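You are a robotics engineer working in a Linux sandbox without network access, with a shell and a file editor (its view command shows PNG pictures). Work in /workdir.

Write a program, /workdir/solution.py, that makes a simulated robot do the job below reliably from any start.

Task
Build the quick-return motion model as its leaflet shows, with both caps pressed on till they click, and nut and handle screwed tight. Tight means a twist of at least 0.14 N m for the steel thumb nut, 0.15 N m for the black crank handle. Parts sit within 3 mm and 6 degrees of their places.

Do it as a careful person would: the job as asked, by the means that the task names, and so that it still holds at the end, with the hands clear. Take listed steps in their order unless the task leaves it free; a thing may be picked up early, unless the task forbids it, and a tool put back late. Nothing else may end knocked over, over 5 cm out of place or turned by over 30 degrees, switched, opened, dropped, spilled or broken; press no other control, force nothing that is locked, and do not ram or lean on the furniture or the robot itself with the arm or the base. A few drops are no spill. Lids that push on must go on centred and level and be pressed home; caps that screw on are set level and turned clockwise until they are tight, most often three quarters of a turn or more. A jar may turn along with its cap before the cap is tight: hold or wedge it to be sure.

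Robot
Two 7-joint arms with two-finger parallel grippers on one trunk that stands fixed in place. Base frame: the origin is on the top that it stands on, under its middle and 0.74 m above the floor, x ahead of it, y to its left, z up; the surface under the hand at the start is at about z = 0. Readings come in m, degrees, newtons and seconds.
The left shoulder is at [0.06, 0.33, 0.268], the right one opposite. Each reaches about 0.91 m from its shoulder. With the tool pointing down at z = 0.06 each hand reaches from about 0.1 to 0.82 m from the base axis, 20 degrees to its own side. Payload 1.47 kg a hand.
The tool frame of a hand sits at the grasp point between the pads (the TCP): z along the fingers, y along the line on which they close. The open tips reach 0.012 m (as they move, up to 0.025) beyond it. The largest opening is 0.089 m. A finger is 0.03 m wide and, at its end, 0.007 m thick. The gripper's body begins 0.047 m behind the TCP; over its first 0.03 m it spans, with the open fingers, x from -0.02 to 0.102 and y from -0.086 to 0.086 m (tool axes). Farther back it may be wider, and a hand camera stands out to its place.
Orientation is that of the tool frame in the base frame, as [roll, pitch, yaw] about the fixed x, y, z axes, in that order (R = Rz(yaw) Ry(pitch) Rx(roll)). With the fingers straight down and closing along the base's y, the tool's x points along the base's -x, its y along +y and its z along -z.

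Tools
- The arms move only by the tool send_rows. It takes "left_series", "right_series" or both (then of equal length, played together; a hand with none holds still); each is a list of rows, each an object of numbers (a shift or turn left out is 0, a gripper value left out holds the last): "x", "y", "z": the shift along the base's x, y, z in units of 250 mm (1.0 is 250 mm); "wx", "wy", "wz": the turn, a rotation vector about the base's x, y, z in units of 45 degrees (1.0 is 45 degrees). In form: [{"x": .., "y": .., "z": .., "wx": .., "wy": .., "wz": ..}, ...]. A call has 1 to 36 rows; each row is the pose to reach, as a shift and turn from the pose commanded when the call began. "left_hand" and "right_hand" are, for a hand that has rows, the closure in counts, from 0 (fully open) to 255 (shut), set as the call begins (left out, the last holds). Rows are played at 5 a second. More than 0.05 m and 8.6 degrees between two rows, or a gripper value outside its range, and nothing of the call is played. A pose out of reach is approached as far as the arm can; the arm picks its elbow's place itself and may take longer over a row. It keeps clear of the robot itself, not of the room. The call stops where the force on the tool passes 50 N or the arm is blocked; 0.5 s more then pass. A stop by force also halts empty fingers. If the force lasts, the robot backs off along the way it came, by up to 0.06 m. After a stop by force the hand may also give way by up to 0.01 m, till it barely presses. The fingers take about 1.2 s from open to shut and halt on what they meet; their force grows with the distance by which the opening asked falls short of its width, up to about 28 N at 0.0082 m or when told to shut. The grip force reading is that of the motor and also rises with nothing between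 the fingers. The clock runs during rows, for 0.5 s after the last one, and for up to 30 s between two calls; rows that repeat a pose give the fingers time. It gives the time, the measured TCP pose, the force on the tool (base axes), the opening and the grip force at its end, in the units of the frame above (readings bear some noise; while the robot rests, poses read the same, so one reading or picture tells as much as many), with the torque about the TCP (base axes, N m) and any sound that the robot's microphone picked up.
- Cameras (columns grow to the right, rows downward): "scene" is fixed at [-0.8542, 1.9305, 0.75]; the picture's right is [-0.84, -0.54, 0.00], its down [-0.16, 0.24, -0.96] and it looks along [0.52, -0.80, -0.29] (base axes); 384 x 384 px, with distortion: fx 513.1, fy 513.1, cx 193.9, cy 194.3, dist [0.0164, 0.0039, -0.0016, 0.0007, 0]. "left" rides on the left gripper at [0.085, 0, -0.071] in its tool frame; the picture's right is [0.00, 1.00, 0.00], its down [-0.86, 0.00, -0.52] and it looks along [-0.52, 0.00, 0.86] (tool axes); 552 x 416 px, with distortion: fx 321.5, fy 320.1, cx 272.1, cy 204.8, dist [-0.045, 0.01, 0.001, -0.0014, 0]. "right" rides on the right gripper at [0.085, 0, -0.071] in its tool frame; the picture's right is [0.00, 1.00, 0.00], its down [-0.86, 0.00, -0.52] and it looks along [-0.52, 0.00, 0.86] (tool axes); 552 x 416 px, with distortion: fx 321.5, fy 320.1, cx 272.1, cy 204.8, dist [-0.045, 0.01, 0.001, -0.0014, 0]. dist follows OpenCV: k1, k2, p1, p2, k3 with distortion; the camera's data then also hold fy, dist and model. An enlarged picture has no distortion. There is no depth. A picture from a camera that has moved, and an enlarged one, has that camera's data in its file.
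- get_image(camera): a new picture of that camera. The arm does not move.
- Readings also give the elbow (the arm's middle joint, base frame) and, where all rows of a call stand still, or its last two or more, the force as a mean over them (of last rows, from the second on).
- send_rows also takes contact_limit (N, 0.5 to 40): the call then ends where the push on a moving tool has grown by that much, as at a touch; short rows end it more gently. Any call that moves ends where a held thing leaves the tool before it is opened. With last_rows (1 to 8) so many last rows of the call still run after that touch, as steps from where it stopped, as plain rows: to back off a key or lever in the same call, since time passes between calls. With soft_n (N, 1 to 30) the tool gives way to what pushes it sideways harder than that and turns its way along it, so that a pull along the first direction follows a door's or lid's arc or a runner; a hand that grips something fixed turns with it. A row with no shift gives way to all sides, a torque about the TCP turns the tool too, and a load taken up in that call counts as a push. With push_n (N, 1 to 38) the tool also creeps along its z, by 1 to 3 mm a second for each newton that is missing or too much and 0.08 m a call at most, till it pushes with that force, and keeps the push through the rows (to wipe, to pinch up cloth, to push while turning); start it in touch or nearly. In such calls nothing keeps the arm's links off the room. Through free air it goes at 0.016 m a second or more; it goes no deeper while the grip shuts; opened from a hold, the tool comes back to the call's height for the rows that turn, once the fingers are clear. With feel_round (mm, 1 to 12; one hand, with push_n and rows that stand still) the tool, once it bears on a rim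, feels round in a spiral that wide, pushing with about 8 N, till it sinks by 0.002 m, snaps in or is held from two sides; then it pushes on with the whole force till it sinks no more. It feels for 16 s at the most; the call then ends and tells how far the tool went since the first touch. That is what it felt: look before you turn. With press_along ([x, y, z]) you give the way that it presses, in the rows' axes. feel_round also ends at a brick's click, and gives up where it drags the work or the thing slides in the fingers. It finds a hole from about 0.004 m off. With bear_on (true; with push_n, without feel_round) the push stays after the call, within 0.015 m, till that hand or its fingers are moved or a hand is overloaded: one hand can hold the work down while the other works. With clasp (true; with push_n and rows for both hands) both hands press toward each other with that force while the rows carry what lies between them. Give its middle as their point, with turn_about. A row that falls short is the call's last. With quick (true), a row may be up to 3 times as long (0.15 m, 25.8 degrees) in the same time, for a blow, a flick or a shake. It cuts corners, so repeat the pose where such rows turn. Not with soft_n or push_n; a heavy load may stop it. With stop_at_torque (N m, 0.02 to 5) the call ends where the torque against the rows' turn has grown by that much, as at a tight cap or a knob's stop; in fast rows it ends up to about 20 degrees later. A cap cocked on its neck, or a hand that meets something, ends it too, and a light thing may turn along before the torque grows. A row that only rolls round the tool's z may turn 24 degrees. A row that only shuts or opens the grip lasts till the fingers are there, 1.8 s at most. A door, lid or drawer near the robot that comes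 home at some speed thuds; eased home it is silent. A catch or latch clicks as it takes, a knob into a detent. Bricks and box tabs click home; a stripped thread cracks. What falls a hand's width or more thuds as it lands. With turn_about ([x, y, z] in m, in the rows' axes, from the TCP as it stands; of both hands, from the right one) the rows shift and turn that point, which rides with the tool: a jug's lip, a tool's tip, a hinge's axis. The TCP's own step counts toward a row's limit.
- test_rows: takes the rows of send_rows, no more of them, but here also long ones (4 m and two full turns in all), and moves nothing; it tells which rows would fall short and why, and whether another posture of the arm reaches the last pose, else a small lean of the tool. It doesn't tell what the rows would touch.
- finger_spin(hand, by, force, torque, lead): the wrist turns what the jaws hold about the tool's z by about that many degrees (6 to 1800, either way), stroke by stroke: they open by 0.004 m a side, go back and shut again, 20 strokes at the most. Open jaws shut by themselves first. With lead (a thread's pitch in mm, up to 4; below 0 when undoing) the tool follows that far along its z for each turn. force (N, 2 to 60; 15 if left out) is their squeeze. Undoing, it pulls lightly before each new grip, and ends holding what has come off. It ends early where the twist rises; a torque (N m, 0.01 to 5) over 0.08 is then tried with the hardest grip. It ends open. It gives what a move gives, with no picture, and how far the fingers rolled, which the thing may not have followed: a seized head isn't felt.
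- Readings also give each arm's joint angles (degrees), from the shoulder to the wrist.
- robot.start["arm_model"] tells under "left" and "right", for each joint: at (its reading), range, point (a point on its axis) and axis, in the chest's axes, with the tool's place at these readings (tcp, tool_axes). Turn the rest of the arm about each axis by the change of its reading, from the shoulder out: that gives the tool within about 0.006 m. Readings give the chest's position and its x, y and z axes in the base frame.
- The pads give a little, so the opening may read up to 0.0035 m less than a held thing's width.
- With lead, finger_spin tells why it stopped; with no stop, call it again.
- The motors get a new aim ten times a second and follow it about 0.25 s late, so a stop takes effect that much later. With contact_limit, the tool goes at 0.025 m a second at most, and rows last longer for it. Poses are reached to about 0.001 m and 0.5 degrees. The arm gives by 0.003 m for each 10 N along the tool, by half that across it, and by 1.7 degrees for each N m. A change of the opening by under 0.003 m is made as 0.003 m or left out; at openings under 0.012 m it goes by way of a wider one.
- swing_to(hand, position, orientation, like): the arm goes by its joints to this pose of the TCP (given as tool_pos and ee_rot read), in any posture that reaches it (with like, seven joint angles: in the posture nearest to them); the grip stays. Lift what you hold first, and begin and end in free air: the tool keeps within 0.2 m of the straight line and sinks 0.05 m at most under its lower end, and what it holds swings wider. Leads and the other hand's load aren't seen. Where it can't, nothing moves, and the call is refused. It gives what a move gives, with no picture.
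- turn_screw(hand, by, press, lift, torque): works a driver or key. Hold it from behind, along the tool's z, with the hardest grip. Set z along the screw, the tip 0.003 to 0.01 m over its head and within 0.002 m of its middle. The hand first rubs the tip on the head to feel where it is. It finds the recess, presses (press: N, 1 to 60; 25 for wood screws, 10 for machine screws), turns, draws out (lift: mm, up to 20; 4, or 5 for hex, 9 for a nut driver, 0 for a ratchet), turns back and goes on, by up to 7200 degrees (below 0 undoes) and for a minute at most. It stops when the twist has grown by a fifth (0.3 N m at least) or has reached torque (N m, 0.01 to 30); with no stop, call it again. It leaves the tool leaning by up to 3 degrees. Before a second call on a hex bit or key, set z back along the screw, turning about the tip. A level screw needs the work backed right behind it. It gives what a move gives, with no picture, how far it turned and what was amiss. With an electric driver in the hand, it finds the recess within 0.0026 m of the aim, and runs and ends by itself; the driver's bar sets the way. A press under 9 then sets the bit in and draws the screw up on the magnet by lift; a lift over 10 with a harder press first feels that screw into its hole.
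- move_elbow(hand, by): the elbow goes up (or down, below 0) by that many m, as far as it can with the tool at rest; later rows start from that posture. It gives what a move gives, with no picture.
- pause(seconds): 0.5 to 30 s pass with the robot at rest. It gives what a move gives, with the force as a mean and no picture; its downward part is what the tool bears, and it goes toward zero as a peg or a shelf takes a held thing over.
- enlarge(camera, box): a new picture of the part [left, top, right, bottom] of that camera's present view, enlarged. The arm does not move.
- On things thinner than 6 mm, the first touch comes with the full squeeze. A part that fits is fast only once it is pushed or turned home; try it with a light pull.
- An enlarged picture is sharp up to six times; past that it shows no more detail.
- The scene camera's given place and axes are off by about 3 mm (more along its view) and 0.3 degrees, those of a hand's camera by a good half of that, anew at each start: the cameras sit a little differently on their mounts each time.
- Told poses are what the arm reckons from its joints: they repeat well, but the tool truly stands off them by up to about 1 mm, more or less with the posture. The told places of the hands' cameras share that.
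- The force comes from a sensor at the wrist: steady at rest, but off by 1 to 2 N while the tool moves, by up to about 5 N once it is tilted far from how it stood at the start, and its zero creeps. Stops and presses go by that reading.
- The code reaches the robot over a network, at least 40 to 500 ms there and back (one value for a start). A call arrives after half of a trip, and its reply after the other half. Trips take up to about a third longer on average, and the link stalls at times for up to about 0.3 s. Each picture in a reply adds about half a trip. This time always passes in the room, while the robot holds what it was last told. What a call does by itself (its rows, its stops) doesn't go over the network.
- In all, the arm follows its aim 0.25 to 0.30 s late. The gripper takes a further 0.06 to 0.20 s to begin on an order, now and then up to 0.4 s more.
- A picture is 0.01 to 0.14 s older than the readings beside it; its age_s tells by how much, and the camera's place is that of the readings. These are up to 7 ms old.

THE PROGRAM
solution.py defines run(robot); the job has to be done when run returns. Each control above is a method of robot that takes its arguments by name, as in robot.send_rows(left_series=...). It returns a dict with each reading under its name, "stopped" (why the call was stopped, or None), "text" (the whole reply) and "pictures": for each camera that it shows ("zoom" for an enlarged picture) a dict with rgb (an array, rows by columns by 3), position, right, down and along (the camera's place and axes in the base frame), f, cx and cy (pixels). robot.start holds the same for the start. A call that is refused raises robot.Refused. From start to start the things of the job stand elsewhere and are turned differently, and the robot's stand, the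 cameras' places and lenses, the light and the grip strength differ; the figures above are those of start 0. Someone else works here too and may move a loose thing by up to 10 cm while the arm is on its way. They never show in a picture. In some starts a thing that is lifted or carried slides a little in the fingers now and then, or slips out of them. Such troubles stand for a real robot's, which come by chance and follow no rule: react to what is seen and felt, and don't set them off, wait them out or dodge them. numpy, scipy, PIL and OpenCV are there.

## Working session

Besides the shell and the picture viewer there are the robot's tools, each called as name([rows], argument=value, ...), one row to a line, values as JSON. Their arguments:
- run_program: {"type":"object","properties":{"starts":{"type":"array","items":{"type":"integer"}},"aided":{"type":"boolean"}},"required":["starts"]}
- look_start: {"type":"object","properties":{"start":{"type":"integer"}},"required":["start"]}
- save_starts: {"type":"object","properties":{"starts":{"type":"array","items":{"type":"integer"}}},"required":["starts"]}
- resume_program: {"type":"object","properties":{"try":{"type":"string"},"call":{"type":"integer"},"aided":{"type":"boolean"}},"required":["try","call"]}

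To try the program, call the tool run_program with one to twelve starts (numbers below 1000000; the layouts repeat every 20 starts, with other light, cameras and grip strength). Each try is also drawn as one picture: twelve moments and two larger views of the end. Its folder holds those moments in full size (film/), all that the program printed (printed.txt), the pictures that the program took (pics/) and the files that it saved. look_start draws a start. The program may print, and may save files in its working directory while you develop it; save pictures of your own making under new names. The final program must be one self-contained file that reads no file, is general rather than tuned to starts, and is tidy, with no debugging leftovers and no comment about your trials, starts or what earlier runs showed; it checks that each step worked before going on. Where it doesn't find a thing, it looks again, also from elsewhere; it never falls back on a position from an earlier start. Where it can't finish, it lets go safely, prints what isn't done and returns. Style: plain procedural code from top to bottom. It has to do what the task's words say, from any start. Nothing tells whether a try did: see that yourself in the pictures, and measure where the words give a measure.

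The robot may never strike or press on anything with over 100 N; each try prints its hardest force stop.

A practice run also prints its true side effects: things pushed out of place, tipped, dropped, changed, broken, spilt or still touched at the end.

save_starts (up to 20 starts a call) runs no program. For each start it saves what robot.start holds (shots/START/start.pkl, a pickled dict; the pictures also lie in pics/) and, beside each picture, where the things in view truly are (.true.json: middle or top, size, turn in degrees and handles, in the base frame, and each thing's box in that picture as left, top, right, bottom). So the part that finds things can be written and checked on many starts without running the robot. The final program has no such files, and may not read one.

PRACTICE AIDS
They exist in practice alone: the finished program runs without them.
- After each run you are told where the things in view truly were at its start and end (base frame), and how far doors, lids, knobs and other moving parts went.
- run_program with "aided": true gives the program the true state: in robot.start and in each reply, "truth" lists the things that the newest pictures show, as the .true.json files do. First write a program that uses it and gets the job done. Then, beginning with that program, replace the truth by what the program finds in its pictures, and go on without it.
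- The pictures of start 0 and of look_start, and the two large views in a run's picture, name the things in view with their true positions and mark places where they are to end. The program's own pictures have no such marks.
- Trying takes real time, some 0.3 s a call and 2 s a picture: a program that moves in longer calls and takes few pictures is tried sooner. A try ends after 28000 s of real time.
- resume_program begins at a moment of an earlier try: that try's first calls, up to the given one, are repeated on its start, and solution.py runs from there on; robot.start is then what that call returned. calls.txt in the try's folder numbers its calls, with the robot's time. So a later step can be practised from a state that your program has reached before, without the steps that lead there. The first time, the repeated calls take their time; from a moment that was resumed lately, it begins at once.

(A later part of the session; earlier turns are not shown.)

```bash
cd /workdir; grep -v "adjust True\|  load e\|^.\{9\}    \.\|  advance" runs/028_start5/log.txt | cut -c1-210
```

```text
  57   62 stock True cpu 96 board [270.7 -43.7   0.1] -88.8 leaf [524.6 -74.3] [array([ 0.8, -2.1,  1.6]), array([-0.2,  0.9, -2.6])]
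  57   62 STEP crank wheel 0
  63  105  inspect crank wheel True [281.6 282.9  27.6] s0.46 err [-0.4  0.9  0.6] tilt 0/0 cpu 1.0
  63  105  plan left cost 0.79 open +18 pitch 0 lean 0 yaw -2 at [11.   0.   8.5] cpu 0.1
  70  123  grip True w 24.0/24.0
  77  135   seat True board e0.38 d[-1.3 -1.8  0.4] cpu 0.2
  83  153   slide_on True short 0 height -0.9 goal z 54.8 err [-1.  -2.1  0.4] tilt 0/1
  90  163   true_pose e0.65 d [ 0.5  1.9 -1.2] [-0.1 -0.   0.3] err [-0.5 -0.2 -0.8] tilt 0/0 arm [21]
  90  163  seated True e0.30 d [ 0.8  1.6 -0. ] truth vs seat err [-1.  -2.1  0.4] tilt 0/0
  90  163 STEP timing pin 0
  94  170  inspect timing pin True [511.8 258.4  23.6] s0.63 err [-1.2  0.4 -2.4] tilt 0/0 cpu 0.9
  94  170  plan left cost 0.72 open +18 pitch 0 lean 0 yaw -8 at [ 0.   0.  18.5] cpu 1.1
 101  187  grip True w 16.1/16.0
 108  200   seat True board e0.50 d[ 1.   2.  -0.9] wheel e0.66 d[-0.1  0.7 -1.1] cpu 0.1
 112  212   slide_on True short 2 height -1.5 goal z 51.3 err [-0.1  0.4 -2. ] tilt 0/0
 119  223   true_pose e0.68 d [-0.2  0.1  0.3] [-0.  -0.1 -0.2] err [-0.3  0.5 -0.7] tilt 0/0 arm [21]
 119  223  seated True e0.26 d [-0.3  0.2  0. ] truth vs seat err [-0.1  0.4 -1. ] tilt 0/0
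 119  223 STEP slotted arm 0
 129  234  inspect slotted arm True [269.4 392.7  24.6] s0.61 err [ 0.4  0.7 -0.4] tilt 20/21 cpu 2.1
 129  234  plan left cost 4.38 open +7 pitch 0 lean 20 yaw 13 at [162.    0.    3.5] cpu 1.4
 132  244  grip False w 88.9/20.0
 142  258  inspect slotted arm False [269.4 392.7  24.6] s0.00 err [-47.6  44.7   4.6] tilt 20/0 cpu 1.6
 159  282  inspect slotted arm True [316.7 348.1  19.7] s0.62 err [-0.3  0.1 -0.3] tilt 0/0 cpu 2.2
 159  282  plan left cost 1.13 open +18 pitch 0 lean 0 yaw 7 at [100.    0.    1.5] cpu 0.2
 167  303  grip True w 34.8/35.0
 177  318   seat True board e0.59 d[-0.7  0.3 -0.4] wheel e0.57 d[-0.3 -0.2 -0.6] cpu 0.2
 183  336   slide_on True short 0 height 0.5 goal z 63.4 err [-1.5  1.5 -1.7] tilt 0/3
 195  353   true_pose e0.58 d [ 0.6 -0.1  0.3] [0.1 0.1 0.2] err [ 0.1  0.4 -0.4] tilt 0/0 arm [0]
 195  353  seated True e0.58 d [0.6 0.  0. ] truth vs seat err [-0.5  0.5 -0.7] tilt 0/0
 195  353 STEP slide block 0
 199  365  inspect slide block True [193.4 253.6  10.5] s0.57 err [-0.6  0.6 -0.5] tilt 31/33 cpu 1.2
 199  365  plan right cost 4.26 open +18 pitch 30 lean 18 yaw -31 at [0.  3.8 8.4] cpu 0.9
 207  388  grip True w 20.0/20.0
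 218  416  put_down True [420.5 -17.6  77.9] lean 30
 223  424  inspect slide block False [439.9 -43.9   5.5] s0.00 err [ 209.9 -297.9   -7.5] tilt 0/0 cpu 0.3
 235  444  inspect slide block False [326.   18.8  26.2] s0.12 err [  96.  -235.2   13.2] tilt 74/0 cpu 2.0
 239  454  inspect slide block False [294.7  14.2  20.1] s0.03 err [  64.7 -239.8    7.1] tilt 71/0 cpu 2.0
 243  462  inspect slide block False [301.2  10.5  34.3] s0.13 err [  71.2 -243.5   21.3] tilt 70/0 cpu 2.0
 248  475  inspect slide block False [341.3 -34.   34.1] s0.13 err [ 111.3 -288.    21.1] tilt 106/0 cpu 1.9
 281  525  inspect slide block False [331.5  16.5  35. ] s0.16 err [ 101.5 -237.5   22. ] tilt 90/0 cpu 2.1
 286  536  inspect slide block False [343.  -23.5  45.3] s0.11 err [ 113.  -277.5   32.3] tilt 90/0 cpu 2.1
 291  548  inspect slide block False [334.9   3.   35.2] s0.16 err [ 104.9 -251.    22.2] tilt 90/0 cpu 2.1
 296  561  inspect slide block False [340.9 -19.6  33.7] s0.11 err [ 110.9 -273.6   20.7] tilt 90/0 cpu 2.0
 370  669  inspect slide block True [229.8 254.5  13. ] s0.59 err [-0.2  0.5  0. ] tilt 0/0 cpu 0.9
 370  669  plan right cost 3.17 open +18 pitch 0 lean 0 yaw 64 at [0.  0.  4.5] cpu 1.2
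 378  692  grip True w 20.0/20.0
 385  704   seat True board e0.69 d[ 0.4 -0.6 -0. ] wheel e0.64 d[ 0.3 -0.3  0.5] d arm e0.61 d[ 0.  -0.4  0.7] cpu 0.2
 392  728   slide_on True short 5 height -0.9 goal z 66.1 err [-1.3  0.1 -4. ] tilt 0/1
 399  739   true_pose e0.65 d [-0.4  0.4  1.8] [-0.3  0.6 -0.1] err [-0.6  0.5  0.8] tilt 1/0 arm [0]
 399  739  seated True e0.33 d [ 0.2 -0.  -0. ] truth vs seat err [-0.3  0.1 -1. ] tilt 0/0
 399  739 STEP guide rail 0
 405  748  inspect guide rail True [ 318.2 -395.2   14.5] s0.58 err [ 0.2 -0.2 -0.5] tilt 0/0 cpu 1.5
 405  748  plan right cost 0.99 open +18 pitch 0 lean 0 yaw -3 at [0.  0.  2.5] cpu 0.3
 413  769  grip True w 12.1/12.0
 423  783   seat True board e0.63 d[ 0.2 -0.1  0.7] cpu 0.1
 428  796   slide_on True short 0 height 0.1 goal z 43.2 err [-0.5 -0.1 -0.3] tilt 0/0
 437  808   true_pose e0.51 d [-0.1  0.1  0.5] [-0.6 -0.5 -0.1] err [-0.5 -0.   0.3] tilt 1/0 arm [0]
 437  808  seated True e0.37 d [-0.2  0.1  0. ] truth vs seat err [-0.5 -0.1 -0.3] tilt 0/0
 437  808 STEP guide rail 1
 445  818  inspect guide rail True [ 330.2 -290.3   15.3] s0.53 err [ 0.2 -0.3  0.3] tilt 0/0 cpu 2.1
 445  818  plan right cost 1.16 open +18 pitch 0 lean 0 yaw 67 at [0.  0.  2.5] cpu 0.2
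 453  838  grip True w 12.1/12.0
 463  852   seat True board e0.63 d[ 0.2 -0.1 -0.1] cpu 0.1
 468  865   slide_on True short 0 height 0.2 goal z 43.7 err [-0.6 -0.1 -0.2] tilt 0/0
 477  876   true_pose e0.52 d [0.6 0.3 0.9] [-0.7 -0.6  0. ] err [0.  0.2 0.7] tilt 1/0 arm [0]
 477  876  seated True e0.38 d [0.4 0.4 0. ] truth vs seat err [-0.6 -0.1 -0.2] tilt 0/0
 477  876 STEP ram 0
 481  884  inspect ram True [ 437.4 -480.2   29.2] s0.45 err [ 0.4  0.8 -0.8] tilt 0/0 cpu 1.1
 481  884  plan right cost 0.81 open +18 pitch 0 lean 0 yaw 19 at [ 0.   0.  13.5] cpu 0.1
 488  901  grip True w 26.0/26.0
 497  915   seat True board e0.66 d[0.1 0.2 0.4] d arm e0.53 d[-0.2  0.5  0.3] cpu 0.2
 501  927   slide_on True short 1 height -1.3 goal z 55.7 err [ 0.1  0.3 -1. ] tilt 0/0
 508  938   true_pose e0.65 d [-0.5  0.2 -0.7] [-0.1  0.  -0. ] err [-0.4  0.5 -0.7] tilt 0/0 arm [0]
 508  938  seated True e0.35 d [-0.4  0.  -0. ] truth vs seat err [0.1 0.3 0. ] tilt 0/0
 508  938 STEP link 0
 513  948  inspect link True [ 234.5 -436.2   20. ] s0.49 err [-0.5  0.8 -1. ] tilt 0/0 cpu 1.0
 513  948  plan right cost 1.71 open +18 pitch 15 lean 15 yaw -1 at [-1.6  0.  -2.8] cpu 0.4
 520  966  grip True w 18.0/18.0
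 525  975   seat True board e0.56 d[-0.4  0.   0. ] cpu 0.1
 530  990   steady True left height -2.0 [-10.9  12.   38.2]
 535  996   seat True board e0.69 d[-0.1  0.2 -0.6] d arm e0.63 d[ 0.  -1.  -0.8] ram e0.42 d[-0.3  0.5 -0.5] cpu 0.3
 541 1028   slide_on True short 0 height -1.2 goal z 67.0 err [-1.5  1.7  0.4] tilt 0/0
 551 1046   true_pose e0.40 d [ 0.3 -1.1  0.4] [-0.3  1.3  0.9] err [-0.2 -0.4  2.8] tilt 1/6 arm [4]
 551 1046  seated True e0.31 d [ 0.6 -1.1 -0. ] truth vs seat err [-0.5  0.7  2.4] tilt 0/6
 551 1046 STEP push cap 0
 555 1053  inspect push cap True [287.  152.7   6.6] s0.54 err [-0.   0.7 -0.4] tilt 0/0 cpu 1.0
 555 1053  plan left cost 0.74 open +18 pitch 0 lean 0 yaw -31 at [0.  0.  1.5] cpu 0.4
 562 1072  grip True w 15.6/16.0
 570 1085   seat True board e0.55 d[ 0.1  2.1 -0. ] ram e0.46 d[ 1.   0.  -0.1] link e0.51 d[-1.   1.5 -0.3] cpu 0.6
 574 1096   slide_on True short 0 height 0.6 goal z 79.3 err [-0.4  0.8 -1.1] tilt 0/0
 582 1116   press_on True height -1.2
 588 1126   true_pose e0.70 d [ 0.3  0.  -0.9] [-0.1  0.3  0. ] err [-0.1  0.8 -1. ] tilt 0/0 arm [0]
 588 1126  seated True e0.11 d [ 0.1 -0.3 -0. ] truth vs seat err [-0.4  0.8 -0.1] tilt 0/0
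 588 1126 STEP push cap 1
 592 1134  inspect push cap True [540.6 315.7   6.4] s0.64 err [-0.4 -0.3 -0.6] tilt 179/180 cpu 0.7
 592 1134  plan left cost 5.44 open +18 pitch 180 lean 1 yaw 1 at [ 9.  -0.  10.5] cpu 4.6
 599 1155  grip True w 16.1/16.0
 604 1163    REFUSED swing_to it found no way there; nothing moved
 605 1163    REFUSED swing_to it found no way there; nothing moved
 614 1188  put_down True [429.4   9.2  64.5] lean 66
 620 1200  inspect push cap True [453.9 -58.4   7.9] s0.73 tilt 179 cpu 0.8
 620 1200  plan right cost 5.04 open +18 pitch 180 lean 1 yaw 45 at [ 6.4 -6.4 12. ] cpu 24.6
 627 1241  grip True w 14.7/16.0
 637 1266  put_down True [446.7 -99.2  53.1] lean 65
 642 1275  inspect push cap True [438.8 -50.8   7.6] s0.66 err [-0.2  0.2 -0.4] tilt 87/86 cpu 0.6
 642 1275  plan right cost 4.06 open +18 pitch 90 lean 3 yaw 92 at [ 0.  6. 15.] cpu 3.1
 649 1295  grip True w 16.1/16.0
 659 1318  put_down True [446.1 -97.5  51.3] lean 65
 664 1329  inspect push cap True [440.2 -48.1   6.9] s0.72 err [ 0.2 -0.1 -0.1] tilt 0/0 cpu 0.7
 664 1329  plan right cost 0.83 open +18 pitch 0 lean 0 yaw 30 at [0.  0.  1.5] cpu 0.3
 671 1345  grip True w 16.1/16.0
 677 1356   seat True board e0.63 d[-0.1 -2.5 -0.3] cpu 0.1
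 682 1371   steady True left height -1.1 [-9.9 11.1 39.4]
 686 1376   seat True board e0.00 d[-0.  0. -0.] d arm e0.62 d[-0.  0.  0.] link e0.54 d[ 0.9  1.2 -0.7] cpu 0.2
 690 1388   slide_on True short 0 height 0.9 goal z 78.0 err [-0.9  0.2 -1.5] tilt 0/0
 698 1408   press_on True height -1.3
 707 1425   true_pose e0.72 d [ 1.5  0.2 -1. ] [ 0.3 -0.3 -0.1] err [-0.4 -0.6 -0.5] tilt 0/1 arm [1]
 707 1425  seated True e0.12 d [ 1.8 -0.1 -0. ] truth vs seat err [-1.9 -0.8  0.5] tilt 0/1
 707 1425 STEP crank handle 0
 711 1434  inspect crank handle True [466.7 358.8  19.1] s0.65 err [-0.3 -0.2  0.1] tilt 0/0 cpu 0.9
 711 1434  plan left cost 0.41 open +17 pitch 0 lean 0 yaw -2 at [0.  0.  1.8] cpu 0.1
 718 1450  grip True w 25.5/25.8
 726 1465   seat True board e0.68 d[ 0.7 -0.2 -0.6] wheel e0.61 d[ 0.9 -0.1 -1. ] cpu 0.2
 730 1476   slide_on True short 0 height 3.8 goal z 72.3 err [-0.5  0.6 -4.5] tilt 0/0
 731 1552       ['hardest press of base, trunk or arm so far: 58 N', 'stops so far: 1', 'fingers rolled: 1038.0', 'strokes: 8', 'stopped: the twist at the wrist rose to the torque asked for']
 731 1552   screw_on True sank 0.2
 738 1565   true_pose e0.62 d [ 0.5 -1.8 -0.6] [0.2 0.2 0.1] err [ 0.  -0.2 -2.1] tilt 0/0 arm [1]
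 738 1565  seated True e0.21 d [ 0.5 -1.6  0. ] truth vs seat err [-0.5  1.6 -1.5] tilt 0/0
 738 1565 STEP thumb nut 0
 742 1573  inspect thumb nut True [373.7 277.4  13. ] s0.56 err [-1.3  0.4 -2. ] tilt 0/0 cpu 1.3
 742 1573  plan left cost 0.56 open +18 pitch 0 lean 0 yaw -15 at [0.  0.  3.5] cpu 0.2
 749 1591  grip True w 21.1/21.4
 756 1603   seat True board e0.57 d[-0.2  0.3  0.2] cpu 0.1
 760 1612   slide_on True short 0 height 5.8 goal z 72.8 err [-0.1  0.5 -6.6] tilt 0/0
 761 1676       ['hardest press of base, trunk or arm so far: 58 N', 'stops so far: 1', 'fingers rolled: 1060.0', 'strokes: 7']
 762 1738       ['hardest press of base, trunk or arm so far: 58 N', 'stops so far: 1', 'fingers rolled: 890.0', 'strokes: 6']
 763 1774       ['hardest press of base, trunk or arm so far: 58 N', 'stops so far: 1', 'fingers rolled: 205.0', 'strokes: 4', 'stopped: the twist at the wrist rose to the torque asked for']
 763 1774   screw_on True sank 6.0
 770 1785   true_pose e0.58 d [-0.1 -0.8  0.4] [-0.3 -0.1 -0. ] err [-0.2 -0.3 -0.1] tilt 0/0 arm [0]
 770 1785  seated True e0.20 d [-0.3 -0.5  0. ] truth vs seat err [-0.1  0.5 -0.6] tilt 0/0
 770 1785 STEP double arrow 0
 774 1792  inspect double arrow True [ 490.8 -351.2   11.9] s0.74 err [-0.2 -0.2 -0.1] tilt 12/12 cpu 0.6
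 774 1792  plan right cost 2.26 open +18 pitch 0 lean 12 yaw -60 at [-14.    0.    3.5] cpu 0.8
 782 1810  grip True w 12.8/13.0
 788 1821    REFUSED swing_to it found no way there; nothing moved
 790 1823    REFUSED swing_to it found no way there; nothing moved
 790 1823   TRAVEL FAILED right [ 503.6 -364.3  142.9] -> [ 251.8 -225.2   72.4] lean 0 yaw 1
 791 1823    REFUSED swing_to it found no way there; nothing moved
 793 1826    REFUSED swing_to it found no way there; nothing moved
 793 1826   TRAVEL FAILED right [ 503.9 -364.1  233.1] -> [ 226.8 -225.5   72.4] lean 0 yaw 1
 797 1833   seat True board e0.58 d[-0.2 -0.8 -0.1] cpu 0.1
 804 1850   slide_on True short 0 height 1.4 goal z 45.1 err [-0.5 -0.2 -1.4] tilt 0/0
 812 1862   true_pose e0.77 d [0.3 0.4 0.6] [-0.1  0.2  0.1] err [-0.2  0.3 -0.8] tilt 0/0 arm [0]
 812 1862  seated True e0.77 d [-0.   0.2  0. ] truth vs seat err [-0.5 -0.2 -1.4] tilt 0/0
 812 1862 STEP curved arrow 0
 817 1873  inspect curved arrow True [ 207.7 -268.7   14.1] s0.65 err [-0.3  0.3  0.1] tilt 0/0 cpu 1.2
 817 1873  plan left cost 2.54 open +18 pitch 0 lean 0 yaw -179 at [-26.7 -57.3   2.5] cpu 3.4
 825 1900  grip True w 15.2/14.6
 828 1908   LOST
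 834 1920  inspect curved arrow True [ 214.6 -244.7   14. ] s0.68 err [-0.4  0.3 -0. ] tilt 180/180 cpu 0.9
 834 1920  plan right cost 5.34 open +18 pitch 165 lean 15 yaw 62 at [-11.2 -62.2   5. ] cpu 13.3
 841 1953  grip True w 14.7/14.6
 851 1980  put_down True [ 384.8 -264.2   99.4] lean 65
 856 1987  inspect curved arrow False [ 360.7 -323.5   53. ] s0.00 err [42.7 42.5 39. ] tilt 100/180 cpu 0.9
 868 2005  inspect curved arrow True [ 317.6 -365.5   13.8] s0.70 err [-0.4  0.5 -0.2] tilt 180/180 cpu 1.4
 868 2005  plan right cost 4.89 open +18 pitch 180 lean 0 yaw -30 at [-11.  -62.2   9.5] cpu 3.3
 875 2026  grip True w 14.7/14.6
 879 2031    REFUSED swing_to it found no way there; nothing moved
 880 2031    REFUSED swing_to it found no way there; nothing moved
 888 2055  put_down True [ 387.3 -381.3   83.7] lean 65
 892 2064  inspect curved arrow True [ 345.7 -300.9   14.2] s0.51 err [ -5.3 -18.9   0.2] tilt 180/0 cpu 1.1
 892 2064  plan right cost 4.85 open +18 pitch 180 lean 0 yaw 72 at [-11.  -62.2  10.5] cpu 5.7
 899 2087  grip True w 15.2/14.6
 909 2110  put_down True [ 367.9 -330.6   90.8] lean 0
 915 2118  inspect curved arrow True [ 378.7 -322.5   13. ] s0.76 err [-0.3  0.5 -1. ] tilt 0/0 cpu 0.8
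 915 2118  plan right cost 2.17 open +18 pitch 0 lean 0 yaw 171 at [-26.7 -57.3   2.5] cpu 0.9
 922 2140  grip True w 15.2/14.6
 929 2153   seat True board e0.47 d[ 0.3 -0.2  0.2] cpu 0.3
 937 2191   slide_on False short 0 height 7.5 goal z 44.8 err [  2.4   9.2 -10. ] tilt 0/2
 943 2200   seat True board e0.52 d[ 0.3 -0.1  0.2] cpu 0.1
 950 2220   slide_on True short 0 height 0.1 goal z 44.4 err [-0.3  0.  -2.8] tilt 0/3
 958 2231   true_pose e0.68 d [0.3 0.4 0.1] [ 0.1 -0.1  0.3] err [ 0.   0.4 -0.7] tilt 0/0 arm [0]
 958 2231  seated True e0.57 d [0.2 0.4 0. ] truth vs seat err [-0.3  0.  -0.8] tilt 0/0
 958 2231 END real 3257 cpu 254 rss 712
```

```bash
cd /workdir; dmesg 2>/dev/null | grep -i "killed process\|out of memory" | tail -7 | cut -c1-220; ls runs/028_start0 runs/028_start1; grep -n "hardest\|stops so far" runs/028_start5/log.txt | head -3 | cut -c1-420; awk '$1>=199 && $1<=223' runs/028_start5/log.txt | cut -c1-260
```

```text
runs/028_start0:
log.txt
pics
printed.txt
solution.py

runs/028_start1:
k0058_survey.pkl
log.txt
pics
printed.txt
solution.py
187: 610 1180    . send_rows {'contact_limit': 4} | row 9 (left hand): the arm was blocked (forearm on something outside) {'the left forearm leant on something, up to 59 N': '', 'hardest press of base, trunk or arm so far': '58 N', 'stops so far': '1'} z 38.4 F [-0.2, 1.1, -0.5] M [-0.14, -0.08, 0.01] w 16.1 yaw -77.2
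189: 611 1182    . send_rows {'left_hand': 175} |  {'hardest press of base, trunk or arm so far': '58 N', 'stops so far': '1'} z 38.4 F [-0.2, 0.9, -0.5] M [-0.13, -0.07, 0.01] w 27.9 yaw -77.2
190: 612 1183    . send_rows {} |  {'hardest press of base, trunk or arm so far': '58 N', 'stops so far': '1'} z 45.7 F [-0.2, 0.8, -0.7] M [-0.15, -0.08, 0.0] w 27.9 yaw -77.1
 199  365  inspect slide block True [193.4 253.6  10.5] s0.57 err [-0.6  0.6 -0.5] tilt 31/33 cpu 1.2
 199  365  plan right cost 4.26 open +18 pitch 30 lean 18 yaw -31 at [0.  3.8 8.4] cpu 0.9
 204  381   adjust True res [0.27, -0.3, 0.54] 0.30
 206  386   advance left 0.1 F [ 0.5  0.  -0.2] off [0.45, -0.5]
 207  388  grip True w 20.0/20.0
 210  394   load e0.69 d [0.14, -0.0, 0.28] [ 0.  -0.2  0. ] err [-1.   1.1 -0.4] tilt 31/33 cpu 0.2
 211  397    . swing_to {'hand': 'right'} | stopped (right hand): the held thing left the tool {} z 114.7 F [0.7, -0.7, -0.6] M [0.13, 0.06, 0.03] w 0.0 yaw -27.8
 214  408   advance left 0.3 F [ 0.4 -0.1 -0.2] off [-0.06, -0.24]
 218  416  put_down True [420.5 -17.6  77.9] lean 30
 223  424  inspect slide block False [439.9 -43.9   5.5] s0.00 err [ 209.9 -297.9   -7.5] tilt 0/0 cpu 0.3
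```

```bash
cd /workdir; cat src/35_search.py | head -200
```

```text
# ---------------------------------------------------------------- finding things in pictures

HUES = {"red": (1.0, -0.08, 16), "orange": (0.55, -0.6, 16), "yellow": (0.13, -0.75, 15), "brass": (0.2, -0.9, 15),
        "green": (-0.5, -0.42, 25), "blue": (-0.38, 0.42, 25), "sky": (-0.14, 0.14, 35), "wood": (0.2, -0.27, 22)}
DIRECTIONS = 8


def ramp(values, low, high):
    return np.clip((values - low) / (high - low), 0, 1)


def coarse(view):
    """The view at about a pixel a millimetre, with maps of its colours and of its edges by direction."""
    if view.coarse is None:
        ratio = min(1.0, (1.1 if view.distance > 300 else 1.8) * view.distance / view.focal)
        rgb = cv2.resize(view.rgb.astype(np.float32), None, fx=ratio, fy=ratio, interpolation=cv2.INTER_AREA)
        free = cv2.resize(view.free * 255, rgb.shape[1::-1], interpolation=cv2.INTER_AREA) == 255
        small = make_view(rgb, view.camera, view.focal * ratio, (view.centre + 0.5) * ratio - 0.5, free.astype(np.uint8))
        small.scale = small.focal / view.distance
        logs = np.log(np.maximum(rgb, 0) + 5)
        small.chroma = logs[..., [0, 2]] - logs[..., 1:2]
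        ground = cv2.resize(np.uint8(np.clip(rgb[..., 1], 0, 255)), None, fx=0.25, fy=0.25, interpolation=cv2.INTER_AREA)
        ground = cv2.resize(cv2.medianBlur(ground, int(7 * small.scale) * 2 + 1), rgb.shape[1::-1])
        small.lightness = (rgb[..., 1] + 5) / (ground + np.float32(5))
        gx, gy, bright = slopes(small, 0)
        xx, xy, yy = (gx * gx).sum(2), (gx * gy).sum(2), (gy * gy).sum(2)
        strength, angle = np.sqrt(xx + yy), np.arctan2(2 * xy, xx - yy) / 2
        sharp = np.maximum(strength - 0.6 * cv2.blur(strength, (9, 9)) - 0.3, 0)
        sharp = free * sharp / (sharp + 1 + 0.015 * bright)
        layers = [np.uint8(255 * sharp * ramp(np.abs(np.cos(angle - np.pi * i / DIRECTIONS)), 0.8, 0.95))
                  for i in range(DIRECTIONS)]
        small.edges = np.array([cv2.GaussianBlur(cv2.dilate(layer, np.ones((3, 3))), (0, 0), 0.8) for layer in layers])
        small.sharp, small.open, small.slopes, small.rgb = np.uint8(255 * sharp), small.free.copy(), None, None
        view.coarse = small
    return view.coarse


def likeness(small, colour):
    """How much each pixel of a coarse view looks like the colour, from 0 to 255."""
    if colour not in small.likeness:
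        depth = np.hypot(small.chroma[..., 0], small.chroma[..., 1])
        if colour in HUES:
            red, blue, spread = HUES[colour]
            usual = float(np.hypot(red, blue))
            cosine = (small.chroma[..., 0] * red + small.chroma[..., 1] * blue) / (depth * usual + 1e-6)
            like = ramp(cosine, *np.cos(np.radians([1.6 * spread, 0.7 * spread])).tolist())
            like *= ramp(depth / usual, *((0.55, 0.75) if colour == "blue" else (0.3, 0.6)))
            like *= ramp(depth / usual, 2.2, 1.7) if colour in ("sky", "wood") else 1
        else:
            like = ramp(depth, 0.2, 0.09)
            like *= ramp(small.lightness, 0.85, 1.25) if colour == "white" else 1
            like = (0.5 + 0.5 * like) * ramp(depth, 0.3, 0.2) * ramp(small.lightness, 1.05, 0.7) if colour == "black" else like
        small.likeness[colour] = np.uint8(255 * like * small.open)
    return small.likeness[colour]


def draw_evenly(weights, count):
    """For each row of weights, the numbers of count entries, spread evenly by weight."""
    totals = np.cumsum(weights + 1e-9, axis=1, dtype=float)
    rows = np.arange(len(weights))[:, None]
    marks = np.searchsorted((totals / totals[:, -1:] + rows).ravel(), rows + (np.arange(count) + 0.5) / count)
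    return marks - rows * weights.shape[1]


def match_outlines(model, rotations, small, centre, shifts):
    """How well the model fits, for each rotation (rows) and each shift in pixels from the centre (columns)."""
    sight = unit(small.camera[:3, 3] - centre) @ rotations
    a, b = sight @ model.face_a.T > 0, sight @ model.face_b.T > 0
    across = np.sqrt(np.maximum(1 - (sight @ model.tangent.T) ** 2, 0))
    rim = draw_evenly(((a != b) + 0.3 * (a & b & model.crease)) * across * model.length, 48)
    skin = np.flatnonzero(model.coloured)[::1 + model.coloured.sum() // 400]
    skin = skin[draw_evenly(np.maximum(sight @ model.normal[skin].T, 0), 20)]
    outward = model.face_a[rim] + model.face_b[rim]
    outward = unit(outward - sight[:, None] * (outward * sight[:, None]).sum(2, keepdims=True))
    edge, ahead, inner, outer = [project(small, centre + (points - model.centre) @ rotations.transpose(0, 2, 1))[0]
                                 for points in (model.edge[rim], model.edge[rim] + model.tangent[rim], model.skin[skin],
                                                (model.edge[rim] + 3.5 * outward)[:, ::3])]
    run = ahead - edge
    layer = np.round(np.arctan2(run[..., 0], -run[..., 1]) / np.pi * DIRECTIONS).astype(int) % DIRECTIONS
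    low = np.floor(np.minimum(edge.min((0, 1)), outer.min((0, 1))) + shifts.min(0)).astype(int) - 9
    size = np.ceil(np.maximum(edge.max((0, 1)), outer.max((0, 1))) + shifts.max(0)).astype(int) + 9 - low
    maps = np.array([cv2.warpAffine(image, np.c_[np.eye(2), -low], size.tolist(), flags=cv2.INTER_NEAREST)
                     for image in (*small.edges, likeness(small, model.colour))]).ravel()
    steps = np.round(shifts).astype(int) @ (1, size[0])
    merit = np.zeros((len(rotations), len(shifts)), np.float32)
    for pixels, layers, weight in ((edge, layer, 1.0), (inner, DIRECTIONS, 0.5), (outer, DIRECTIONS, -0.2)):
        for cells in (np.round(pixels - low).astype(int) @ (1, size[0]) + layers * size.prod()).T:
            merit += maps[cells[:, None] + steps] * np.float32(weight / 255 / pixels.shape[1])
    return merit


def onto_level(view, pixels, level):
    """The points at the given height that show at the pixels."""
    rays = np.c_[(pixels - view.centre) / view.focal, np.ones(len(pixels))] @ view.camera[:3, :3].T
    return view.camera[:3, 3] + rays * ((level - view.camera[2, 3]) / np.minimum(rays[:, 2], -1e-3))[:, None]


def likely_spots(kind, small, level, region):
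    """Pixels where the middle of such a thing may be, in groups that are seen from nearly the same side."""
    model = kind.model
    window = (int(small.scale * np.clip(model.radius, 7, 30)) | 1,) * 2
    likely = cv2.blur(likeness(small, model.colour), window) > (25 if model.colour in HUES else 50)
    if kind.slab is None:
        likely &= cv2.dilate(small.edges.max(0), np.ones(window)) > 75
    stride = int(small.scale * (2.2 if kind.slab is None else 4.5))
    pixels = np.argwhere(likely[::stride, ::stride])[:, ::-1] * stride
    points = onto_level(small, pixels, level)
    wanted = region(points)
    pixels, points = pixels[wanted], points[wanted]
    cells = np.floor(pixels / (small.focal * (0.25 if kind.slab is None else 0.6))) @ (1, 100)
    return [(pixels[cells == cell], points[cells == cell]) for cell in np.unique(cells)]


def resting_turns(kind, rest):
    spins = kind.spins if abs(rest[2, 2]) > 0.5 else 1
    count = 1 if spins == 0 else int(np.clip(1.4 * kind.model.radius, 24, 240) / spins)
    return np.array([turn(Z, 360 / max(spins, 1) * i / count) @ rest for i in range(count)])


def rough_poses(kind, view, floor, region):
    """The best matches of the thing as it may rest on the floor: rows of (merit, pose, view)."""
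    small, model, found = coarse(view), kind.model, []
    for rest in kind.rests:
        rotations, level = resting_turns(kind, rest), floor - ((kind.cloud - model.centre) @ rest[2]).min()
        for pixels, points in likely_spots(kind, small, level, region):
            centre = points.mean(0)
            merit = match_outlines(model, rotations, small, centre, pixels - project(small, centre)[0])
            best = merit.max(0)
            for _ in range(3):
                spot = best.argmax()
                rotation = rotations[merit[:, spot].argmax()]
                found.append((best[spot], pose(points[spot] - rotation @ model.centre, rotation), view))
                best[np.linalg.norm(points - points[spot], axis=1) < 12] = -1
    return found


def best_tilt(kind, frame, view):
    """The best match among poses that are tilted, turned and shifted a little from the given one."""
    small, model = coarse(view), kind.model
    half = np.diff(model.bounds, axis=0)[0] / 2
    limits = np.minimum(np.array([18, 20, 6]) / np.array([max(half[1:]), max(half[::2]), max(half[:2])]), 0.8)
    draws = np.random.default_rng(0).uniform(-1, 1, (700, 3))
    draws = np.vstack([np.zeros(3), draws[np.linalg.norm(draws[:, :2], axis=1) < 1] * (1, 1, kind.spins > 0)])
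    rotations = frame[:3, :3] @ Rotation.from_rotvec(draws * limits).as_matrix()
    shifts = np.array(list(itertools.product(range(-4, 5), repeat=2))) * round(small.scale)
    centre = place(frame, model.centre)
    merit = match_outlines(model, rotations, small, centre, shifts)
    merit -= 0.06 * np.linalg.norm(draws[:, :2], axis=1, keepdims=True)
    row, column = np.unravel_index(merit.argmax(), merit.shape)
    centre = onto_level(small, project(small, centre)[0] + shifts[[column]], centre[2])[0]
    return merit.max(), pose(centre - rotations[row] @ model.centre, rotations[row])


def cover_of(small, points, grow):
    """The pixels of a coarse view on which the points fall, with the gaps between them closed."""
    cover = np.zeros(small.free.shape, np.uint8)
    pixels = np.round(project(small, points)[0]).astype(int)
    pixels = pixels[((pixels >= 0) & (pixels < cover.shape[::-1])).all(1)]
    cover[pixels[:, 1], pixels[:, 0]] = 1
    return cv2.dilate(cover, np.ones((int(2 * grow * small.scale) | 1,) * 2)) > 0


def explain(views, thing):
    """Takes a thing that has been found out of the maps in which the others are sought."""
    model, slab = thing.kind.model, thing.kind.slab
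    points = np.vstack([model.edge, model.skin])
    points = points if slab is None else points[points[:, 2] > slab[1, 2] + 0.1]
    for small in map(coarse, views):
        cover = cover_of(small, place(thing.pose, points), 1.2)
        small.edges[:, cover] //= 3
        if slab is not None:
            small.edges[:, cover_of(small, place(thing.pose, model.edge), 2.5)] //= 2
        small.open[cover] = 0
        small.likeness.clear()


def distinct(m):
    """The lengths of matched edge points, shared among those that lie on one edge of the picture."""
    pixels = m.pixels / m.scale
    crowd = np.array([m.length[near].sum() for near in cKDTree(pixels).query_ball_point(pixels, 0.9)])
    return m.length / np.maximum(crowd / 1.8, 1)


def support(model, frame, views, others=()):
    """How well the pictures bear the pose out, from 0 to 1: by edges all round and by colour."""
    total, weights, colours, seen, evidence = 0.0, 1e-3, [[]], 0.0, 0.0
    for view in views:
        index, outline = edges_in_view(model, frame, view, others)
        if len(index) < 6:
            continue
        small, m = coarse(view), match_edges(model, frame, view, index, 0.6)
        rim = project(small, m.points)[0]
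        met = m.clear * np.exp(-0.5 * (m.miss / (0.25 + 0.6 / m.scale)) ** 2) * (0.4 + 0.6 * sample(small.open, rim))
        lengths = m.length * np.where(outline, 1.0, 0.4)
        outward = (model.face_a[index] + model.face_b[index]) @ frame[:3, :3].T
        out = m.direction * np.sign((m.direction * outward).sum(1, keepdims=True)) @ view.camera[:3, :3]
        sector = (np.arctan2(out[:, 1], out[:, 0]) / np.pi * 4 + 4).astype(int) % 8
        shares = lengths / (np.bincount(sector, lengths)[sector] + 3) ** 0.65
        total, weights = total + met @ shares, weights + shares.sum()
        evidence += distinct(m) @ (met - 0.3)
```

```bash
cd /workdir; for s in 0 1 2 3 4 8; do echo "== $s: $(ls runs/028_start$s/pics | wc -l) pics, $(wc -c < runs/028_start$s/printed.txt) printed; last $(ls -lt --time-style=full-iso runs/028_start$s/pics | sed -n 2p | awk '{print $7,$9}')"; tail -n 3 runs/028_start$s/printed.txt | cut -c1-200; done; ls -l --time-style=full-iso runs/028_start5/k0058* runs/028_start5/c0057.pkl runs/028_start5/log.txt | awk '{print $7,$9}'; sed -n '604,613p' runs/028_start5/calls.txt | cut -c1-420
```

```text
== 0: 102 pics, 0 printed; last 00:00:00.000000000 000_left.json
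== 1: 102 pics, 0 printed; last 00:00:00.000000000 000_left.json
== 2: 78 pics, 0 printed; last 00:00:00.000000000 000_left.json
== 3: 102 pics, 0 printed; last 00:00:00.000000000 000_left.json
== 4: 102 pics, 0 printed; last 00:00:00.000000000 000_left.json
== 8: 102 pics, 0 printed; last 00:00:00.000000000 000_left.json
01:05:09.825458470 runs/028_start5/c0057.pkl
01:47:56.502831845 runs/028_start5/log.txt
604 1167.2 s swing_to
605 1171.3 s swing_to
606 1173.8 s swing_to
607 1177.0 s send_rows
608 1179.8 s send_rows
609 1181.6 s send_rows
610 1183.4 s send_rows
611 1185.4 s send_rows
612 1187.6 s send_rows
613 1190.4 s swing_tols: cannot access 'runs/028_start5/k0058*': No such file or directory
```

```bash
cd /workdir; sed -n 200,337p src/35_search.py; sed -n 1,75p src/30_fit.py
```

```text
        evidence += distinct(m) @ (met - 0.3)
        facing = ((place(inverse(frame), view.camera[:3, 3]) - model.skin) * model.normal).sum(1) > 0
        skin = np.flatnonzero(facing & model.coloured)
        skin = skin[::1 + len(skin) // 200]
        skin = skin[visible(model, frame, view, model.skin[skin], others)]
        if len(skin):
            colours.append(sample(likeness(small, model.colour), project(small, place(frame, model.skin[skin]))[0]) / 255)
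            seen = max(seen, sample(view.free, project(view, place(frame, model.edge[::7]))[0]).mean())
    colours = np.concatenate(colours)
    fit = Record(edges=total / weights, colour=colours.mean() if len(colours) else 0.0, seen=seen, evidence=evidence)
    fit.score = fit.edges * (0.4 + 0.6 * ramp(fit.colour, 0, 0.6)) * ramp(seen, 0, 0.6)
    return fit


def same_pose(kind, a, b, distance, angle):
    if np.linalg.norm(place(a, kind.model.centre) - place(b, kind.model.centre)) > distance:
        return False
    return min(turn_size((a @ alike)[:3, :3] @ b[:3, :3].T) for alike in kind.alike) < angle


def floor_under(things, points):
    """The height of the table or of the board under each point."""
    heights = np.zeros(len(points))
    for thing in things:
        if thing.kind.slab is not None:
            over = (np.abs(place(inverse(thing.pose), points)[:, :2]) < thing.kind.slab[1, :2] - 1).all(1)
            heights[over] = thing.kind.slab[1, 2]
    return heights


def over_model(things, points):
    return floor_under(things, points) == BOARD_TOP


def height_over_floor(things, kind, frame):
    points = place(frame, kind.cloud)
    return (points[:, 2] - floor_under(things, points)).min()


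def dropped(things, kind, frame, view):
    """The pose moved along the line of sight till the thing touches the table or a board."""
    sight = place(frame, kind.model.centre) - view.camera[:3, 3]
    for _ in range(2):
        frame = shifted(frame, -sight / sight[2] * height_over_floor(things, kind, frame))
    return frame


def fitted(things, kind, frame, view, views, lean):
    """A rough pose from one view, fitted to all the views and scored; lean is how much it may tilt."""
    perched = over_model(things, place(frame, [kind.model.centre]))[0]
    frame = frame if perched else dropped(things, kind, frame, view)
    frame = refine(kind.model, frame, [view], (3, 1.5), prior=belief(frame, (9, 9, 0.3), (lean, lean, 20)))
    frame = frame if perched else dropped(things, kind, frame, view)
    sight, found = view.camera[:3, 3] - place(frame, kind.model.centre), []
    for lift in (0,) if kind.fixed else (0, -6, 6) if perched else (0, 9):
        guess = shifted(frame, lift * sight / sight[2])
        guess = refine(kind.model, guess, views, (3, 1.5, 0.8, 0.5),
                       prior=belief(guess, (9, 9, 0.5 if kind.fixed else 2.5), (lean, lean, 20)))
        fit, height = support(kind.model, guess, views), height_over_floor(things, kind, guess)
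        fit.score *= (0.93 if lean > 1 else 1) * (0.85 if guess[2, 2] < 0 and not kind.flips else 1)
        fit.score *= 1 if perched else ramp(height, -12, -2.5) * (0.7 + 0.3 * ramp(height, 20, 11))
        found.append(Record(kind=kind, pose=guess, fit=fit, placed=False))
    return max(found, key=lambda thing: thing.fit.score)


def candidates(things, kind, views, region, count):
    """Poses of such a thing that the pictures suggest, fitted and scored, best first."""
    rough, kept = [], []
    for view, floor in itertools.product(views, (0,) if kind.fixed else (TRAY_TOP, BOARD_TOP, 30, 45)):
        rough += rough_poses(kind, view, floor,
                             lambda points: region(points) & (over_model(things, points) == (floor > TRAY_TOP)))
    rough.sort(key=lambda row: -row[0])
    for row in rough:
        if row[0] > 0.6 * rough[0][0] and len(kept) < count and \
                not any(same_pose(kind, row[1], other[1], max(10, kind.model.radius / 3), 40) for other in kept):
            kept.append(row)
    found = []
    for merit, frame, view in kept:
        near = [other for other in views if sample(other.free, project(other, place(frame, kind.cloud[::50]))[0]).any()]
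        found.append(fitted(things, kind, frame, view, near, 0.3))
        if not kind.fixed:
            better, frame = best_tilt(kind, frame, view)
            if better > 0.8 * rough[0][0]:
                found.append(fitted(things, kind, frame, view, near, 20))
    return sorted(found, key=lambda thing: -thing.fit.score)


def best_twin(kind, frame, views):
    """Of the pose and those that have nearly the same outline, the one that the views bear out best."""
    def merit(guess):
        prior = belief(guess, (1.5, 1.5, 0.5), (1, 1, 2))
        fits = [support(kind.model, refine(kind.model, guess, [view], (1.5, 0.7, 0.4), prior=prior), [view]) for view in views]
        return sum(fit.edges * fit.evidence for fit in fits)

    twins = [refine(kind.model, frame @ twin, views, (3, 1.5, 0.8, 0.5), prior=belief(frame @ twin, (4, 4, 1), (2, 2, 3)))
             for twin in kind.twins]
    return max([frame] + twins, key=merit) if twins else frame


def fittings_of(tray, views):
    """The wooden rests and the pin holder of a parts board, in the arrangement that the pictures show."""
    def woodenness(fittings):
        tops = np.vstack([place(thing.pose, thing.kind.cloud[thing.kind.cloud[:, 2] > 9]) for thing in fittings])
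        return np.max([sample(likeness(small, "wood"), project(small, tops)[0]) for small in map(coarse, views)], 0).mean()

    return max(([Record(kind=kind, pose=tray.pose @ alike @ pose((*at, TRAY_TOP)), placed=False) for kind, at in fittings]
                for fittings in TRAY_FITTINGS for alike in TRAY.alike), key=woodenness)


def find_leaflet(views, middle):
    """The pose of the middle of the leaflet's front foot, from its foot line and the lower ends of its sides."""
    upward, half = turn(Y, LEAFLET_LEAN) @ Z, LEAFLET_WIDTH / 2
    foot = np.linspace(-half, half, 28)[:, None] * Y
    sides = np.array([side * half * Y + height * upward for side in (-1, 1) for height in range(6, 60, 9)])
    points, runs = np.vstack([foot, sides]), np.vstack([np.tile(Y, (len(foot), 1)), np.tile(upward, (len(sides), 1))])

    def merit(frame, shifts):
        met = np.zeros((len(shifts), len(points)))
        for small in map(coarse, views):
            world = place(frame, points) + shifts[:, None]
            pixels = project(small, world)[0]
            run = project(small, world + runs @ frame[:3, :3].T)[0] - pixels
            layer = np.round(np.arctan2(run[..., 0], -run[..., 1]) / np.pi * DIRECTIONS).astype(int) % DIRECTIONS
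            cells = np.clip(np.round(pixels), 0, np.array(small.free.shape[::-1]) - 1).astype(int)
            met = np.maximum(met, small.edges[layer, cells[..., 1], cells[..., 0]])
        return met.mean(1) - 0.3 * shifts[:, 0]

    frame = pose((560, middle, 0))
    for turns, ahead, aside in ((range(-12, 13), range(-70, 70, 2), range(-200, 201, 40)),
                                ((-0.5, 0, 0.5), range(-12, 5), range(-60, 61, 2))):
        shifts = np.array(list(itertools.product(ahead, aside, [0])), float)
        frames = [frame @ pose(axes=turn(Z, angle)) for angle in turns]
        merits = np.array([merit(turned, shifts @ turned[:3, :3].T) for turned in frames])
        row, column = np.unravel_index(merits.argmax(), merits.shape)
        frame = frames[row] @ pose(shifts[column])
    return frame




# ---------------------------------------------------------------- fitting shapes to pictures

TO_OPPONENT = np.array([[0.3, 0.45, 0.25], [0.8, -0.8, 0.0], [0.4, 0.4, -0.8]], np.float32)
MOST_WEIGHT = 20.0  # errors along an edge go together, so a picture counts as no more than this many measurements


def make_view(rgb, camera, focal, centre, free=None):
    """A pinhole picture. camera is its pose (right, down, along); free marks the pixels that show the scene."""
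    return Record(rgb=rgb, camera=camera, focal=focal, centre=np.array(centre, float), slopes={}, likeness={},
                  free=np.ones(rgb.shape[:2], np.uint8) if free is None else free, covers=[], coarse=None)


def project(view, points):
    local = (points - view.camera[:3, 3]) @ view.camera[:3, :3]
    depth = np.maximum(local[..., 2], 1.0)
    return view.centre + view.focal * local[..., :2] / depth[..., None], depth


def sample(image, pixels):
    grid = pixels.astype(np.float32)
    if grid.ndim == 2:
        return sample(image, grid[:, None])[:, 0]
    return cv2.remap(image, grid, None, cv2.INTER_LINEAR, borderMode=cv2.BORDER_CONSTANT, borderValue=0)


def slopes(view, level):
    """Gradients of brightness and two colour differences, and the brightness, on a picture halved level times."""
    if level not in view.slopes:
        image = view.rgb.astype(np.float32) @ TO_OPPONENT.T
        for _ in range(level):
            image = cv2.pyrDown(image)
        image = cv2.GaussianBlur(image, (0, 0), 0.8 if level == 0 else 0.5)
        view.slopes[level] = (cv2.Scharr(image, -1, 1, 0) / 32, cv2.Scharr(image, -1, 0, 1) / 32,
                              cv2.GaussianBlur(image[..., 0], (0, 0), 2.0))
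    return view.slopes[level]


def hidden(model, points, eye):
    """Which points of the model's own frame lie behind the model as seen from the eye."""
    sight = unit(eye - points)
    limits = (model.bounds[:, None] - points) / np.where(np.abs(sight) < 1e-6, 1e-6, sight)
    enter, leave = np.maximum(limits.min(0).max(1), 0.4), limits.max(0).min(1)
    found = enter < leave
    reach = enter[found, None] + (leave - enter)[found, None] * np.linspace(0.03, 0.98, 20) ** 1.5
    found[found] = inside(model.bodies, points[found, None] + sight[found, None] * reach[..., None], -0.1).any(1)
    return found


def visible(model, frame, view, points, others):
    """Which points of the model's frame show in the view, past the model itself and the other things."""
    world = place(frame, points)
    pixels = project(view, world)[0]
    shown = sample(view.free, pixels) > 0 if len(points) else np.zeros(0, bool)
    for cover, where in [(model, frame), *view.covers, *others]:
        back = inverse(where)
        shown[shown] = ~hidden(cover, place(back, world[shown]), place(back, view.camera[:3, 3]))
    return shown


def edges_in_view(model, frame, view, others=(), most=500):
    """The numbers of the edge points that show, and which of them are on the outline."""
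    sight = place(inverse(frame), view.camera[:3, 3]) - model.edge
    a, b = (sight * model.face_a).sum(1) > 0, (sight * model.face_b).sum(1) > 0
    end_on = np.abs((unit(sight) * model.tangent).sum(1)) > 0.97
    index = np.flatnonzero(((a != b) | (a & model.crease)) & ~end_on)
    index = index[sample(view.free, project(view, place(frame, model.edge[index]))[0]) > 0] if len(index) else index
    index = index[::1 + len(index) // (2 * most)]
    lifted = model.edge[index] + 0.15 * unit(model.face_a[index] + model.face_b[index])
    index = index[visible(model, frame, view, lifted, others)]
    return index, (a != b)[index]


def match_edges(model, frame, view, index, reach):
```

```bash
cd /workdir; sed -n 75,141p src/30_fit.py; grep -n "slopes" src/*.py | grep -v "^src/30"; cat dev/lib.py | head -30 | cut -c1-220; cat dev/all3.sh; ls runs/028_start5 | grep -c . ; ls runs/028_start5 | grep "k06[01]\|s06[01]"
```

```text
def match_edges(model, frame, view, index, reach):
    """Looks across each edge point for the picture's nearest clear edge, up to about reach mm away."""
    points = place(frame, model.edge[index])
    pixels, depth = project(view, points)
    run = project(view, points + 0.1 * model.tangent[index] @ frame[:3, :3].T)[0] - pixels
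    along = unit(run)
    across = along @ [[0, -1], [1, 0]]
    scale = view.focal / np.median(depth)
    level = int(np.clip(np.log2(max(reach * scale / 4, 1)), 0, 3))
    span = max(reach * scale / 2 ** level, 2.0)
    offsets = np.arange(-np.ceil(span) - 1, np.ceil(span) + 1.1, 1.0)
    grid = pixels[:, None] / 2 ** level + offsets[:, None] * across[:, None]
    gx, gy, bright = slopes(view, level)
    gx, gy = sample(gx, grid), sample(gy, grid)
    normal, tangent = across.astype(np.float32)[:, None, None], along.astype(np.float32)[:, None, None]
    crossing = np.linalg.norm(gx * normal[..., 0] + gy * normal[..., 1], axis=2)
    running = np.linalg.norm(gx * tangent[..., 0] + gy * tangent[..., 1], axis=2)
    floor = 1.2 + 0.012 * sample(bright, pixels / 2 ** level)[:, None]
    clear = np.maximum(crossing - 1.5 * running - 0.3 * floor, 0)
    clear = clear / (clear + floor)
    peak = (crossing[:, 1:-1] >= crossing[:, :-2]) & (crossing[:, 1:-1] > crossing[:, 2:])
    merit = peak * clear[:, 1:-1] * np.exp(-0.5 * (offsets[1:-1] / (0.7 * span)) ** 2)
    rows, best = np.arange(len(index)), merit.argmax(1) + 1
    left, mid, right = crossing[rows, best - 1], crossing[rows, best], crossing[rows, best + 1]
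    fine = np.clip(0.5 * (left - right) / np.minimum(left - 2 * mid + right, -1e-6), -0.5, 0.5)
    sight = (pixels - view.centre) / view.focal
    direction = np.c_[across, -(across * sight).sum(1)] @ view.camera[:3, :3].T
    return Record(points=points, pixels=pixels, direction=direction, clear=clear[rows, best] * (merit.max(1) > 0),
                  miss=(offsets[best] + fine) * 2 ** level * depth / view.focal, scale=scale,
                  length=model.length[index] * np.linalg.norm(run, axis=1) * depth / view.focal * 10)


def belief(frame, shifts, turns, axes=np.eye(3)):
    """What is known of a pose beforehand: its spreads along and about the given axes."""
    both = np.kron(np.eye(2), axes)
    return frame, both @ np.diag(np.r_[shifts, np.radians(turns)] ** -2.0) @ both.T


def refine(model, frame, views, reaches, others=(), prior=None):
    """Moves the pose till the model's edges lie on the pictures' edges, looking less far at each round."""
    for reach in reaches:
        shown = [(view, *edges_in_view(model, frame, view, others)) for view in views]
        for _ in range(3):
            centre = place(frame, model.centre)
            rows, misses, weights = [np.zeros((0, 6))], [[]], [[]]
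            for view, index, outline in shown:
                if len(index) > 5:
                    m = match_edges(model, frame, view, index, reach)
                    rows.append(np.c_[m.direction, np.cross(m.points - centre, m.direction)])
                    misses.append(m.miss)
                    weight = m.clear * np.minimum(m.length, 1.0) * np.where(outline, 1.0, 0.6)
                    weights.append(weight * min(1.0, MOST_WEIGHT / (weight.sum() + 1e-6)))
            rows, misses, weights = np.vstack(rows), np.concatenate(misses), np.concatenate(weights)
            stiffness, pull = np.diag([0.005] * 3 + [0.005 * model.radius ** 2] * 3), np.zeros(6)
            if prior is not None:
                held = prior[1] * (0.1 + 0.25 * reach) ** 2
                stiffness = stiffness + held
                pull = held @ np.r_[place(prior[0], model.centre) - centre,
                                    Rotation.from_matrix(prior[0][:3, :3] @ frame[:3, :3].T).as_rotvec()]
            step = np.zeros(6)
            for softness in (0.6, 0.35, 0.25):
                robust = weights / (1 + ((misses - rows @ step) / (softness * reach)) ** 2) ** 2
                step = np.linalg.solve(rows.T * robust @ rows + stiffness, rows.T * robust @ misses + pull)
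            frame = shifted(turned_about(frame, centre, Rotation.from_rotvec(step[3:]).as_matrix()), step[:3])
            if np.linalg.norm(step[:3]) + model.radius * np.linalg.norm(step[3:]) < 0.08 * reach:
                break
    return frame
src/35_search.py:25:        gx, gy, bright = slopes(small, 0)
src/35_search.py:33:        small.sharp, small.open, small.slopes, small.rgb = np.uint8(255 * sharp), small.free.copy(), None, None
import glob,pickle,json,sys,time
for f in sorted(glob.glob('/workdir/src/*.py')): exec(compile(open(f).read(),f,'exec'))
def start_of(s): return pickle.load(open(f'/workdir/shots/{s}/start.pkl','rb'))
def truth_of(s):
    seen={}
    for c in ['scene','left','right']:
        for t in json.load(open(f'/workdir/shots/{s%20}/pics/000_{c}.true.json'))['things']: seen[(t['name'],tuple(t['centre']))]=t
    return list(seen.values())
np.set_printoptions(precision=2,suppress=True,linewidth=200)
def draw(view,items,k=1,others=(),im=None):
    if im is None: im=cv2.resize(np.clip(view.rgb[:,:,::-1],0,255).astype(np.uint8),None,fx=k,fy=k,interpolation=cv2.INTER_CUBIC)
    for model,T in items:
        idx,out=edges_in_view(model,T,view,others,most=3000)
        px=(project(view,place(T,model.edge[idx]))[0]+0.5)*k-0.5
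        for p,o in zip(px,out): cv2.circle(im,(int(round(p[0]*16)),int(round(p[1]*16))),12,(0,0,255) if o else (0,255,0),-1,cv2.LINE_AA,4)
    return im
def sheet(ims,cols=2,out='/workdir/v/a.png',k=1):
    H=max(i.shape[0] for i in ims); W=max(i.shape[1] for i in ims)
    ims=[cv2.copyMakeBorder(i,0,H-i.shape[0],0,W-i.shape[1],0) for i in ims]
    while len(ims)%cols: ims=ims+[np.zeros_like(ims[0])]
    im=np.vstack([np.hstack(ims[i:i+cols]) for i in range(0,len(ims),cols)])
    cv2.imwrite(out,cv2.resize(im,None,fx=k,fy=k,interpolation=cv2.INTER_AREA))
def bundle(make,p,obs,free,reaches,K,sig=0.1,quiet=False):
    """obs: [views,T,T0]; K 6x6 prior stiffness"""
    p0=dict(p)
    for reach in reaches:
        m=make(p); D=[]; key=lambda m: np.c_[m.edge,4*m.face_a,4*m.face_b]
        for k in free:
            q=dict(p); q[k]+=0.05; m2=make(q); d,i=cKDTree(key(m2)).query(key(m))
            dd=m2.edge[i]-m.edge; dd-=m2.tangent[i]*(dd*m2.tangent[i]).sum(1,keepdims=True); dd/=0.05
export OMP_NUM_THREADS=1 OPENBLAS_NUM_THREADS=1; cd /workdir; n=$#; a=(${@:1:n/2}); b=(${@:n/2+1})
(python3 dev/d3.py ${a[@]} > /tmp/a.txt & python3 dev/d3.py ${b[@]} > /tmp/b.txt; wait); cat /tmp/a.txt /tmp/b.txt
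226
k0602_load_push_cap.pkl
s0602_load_push_cap.jpg
```

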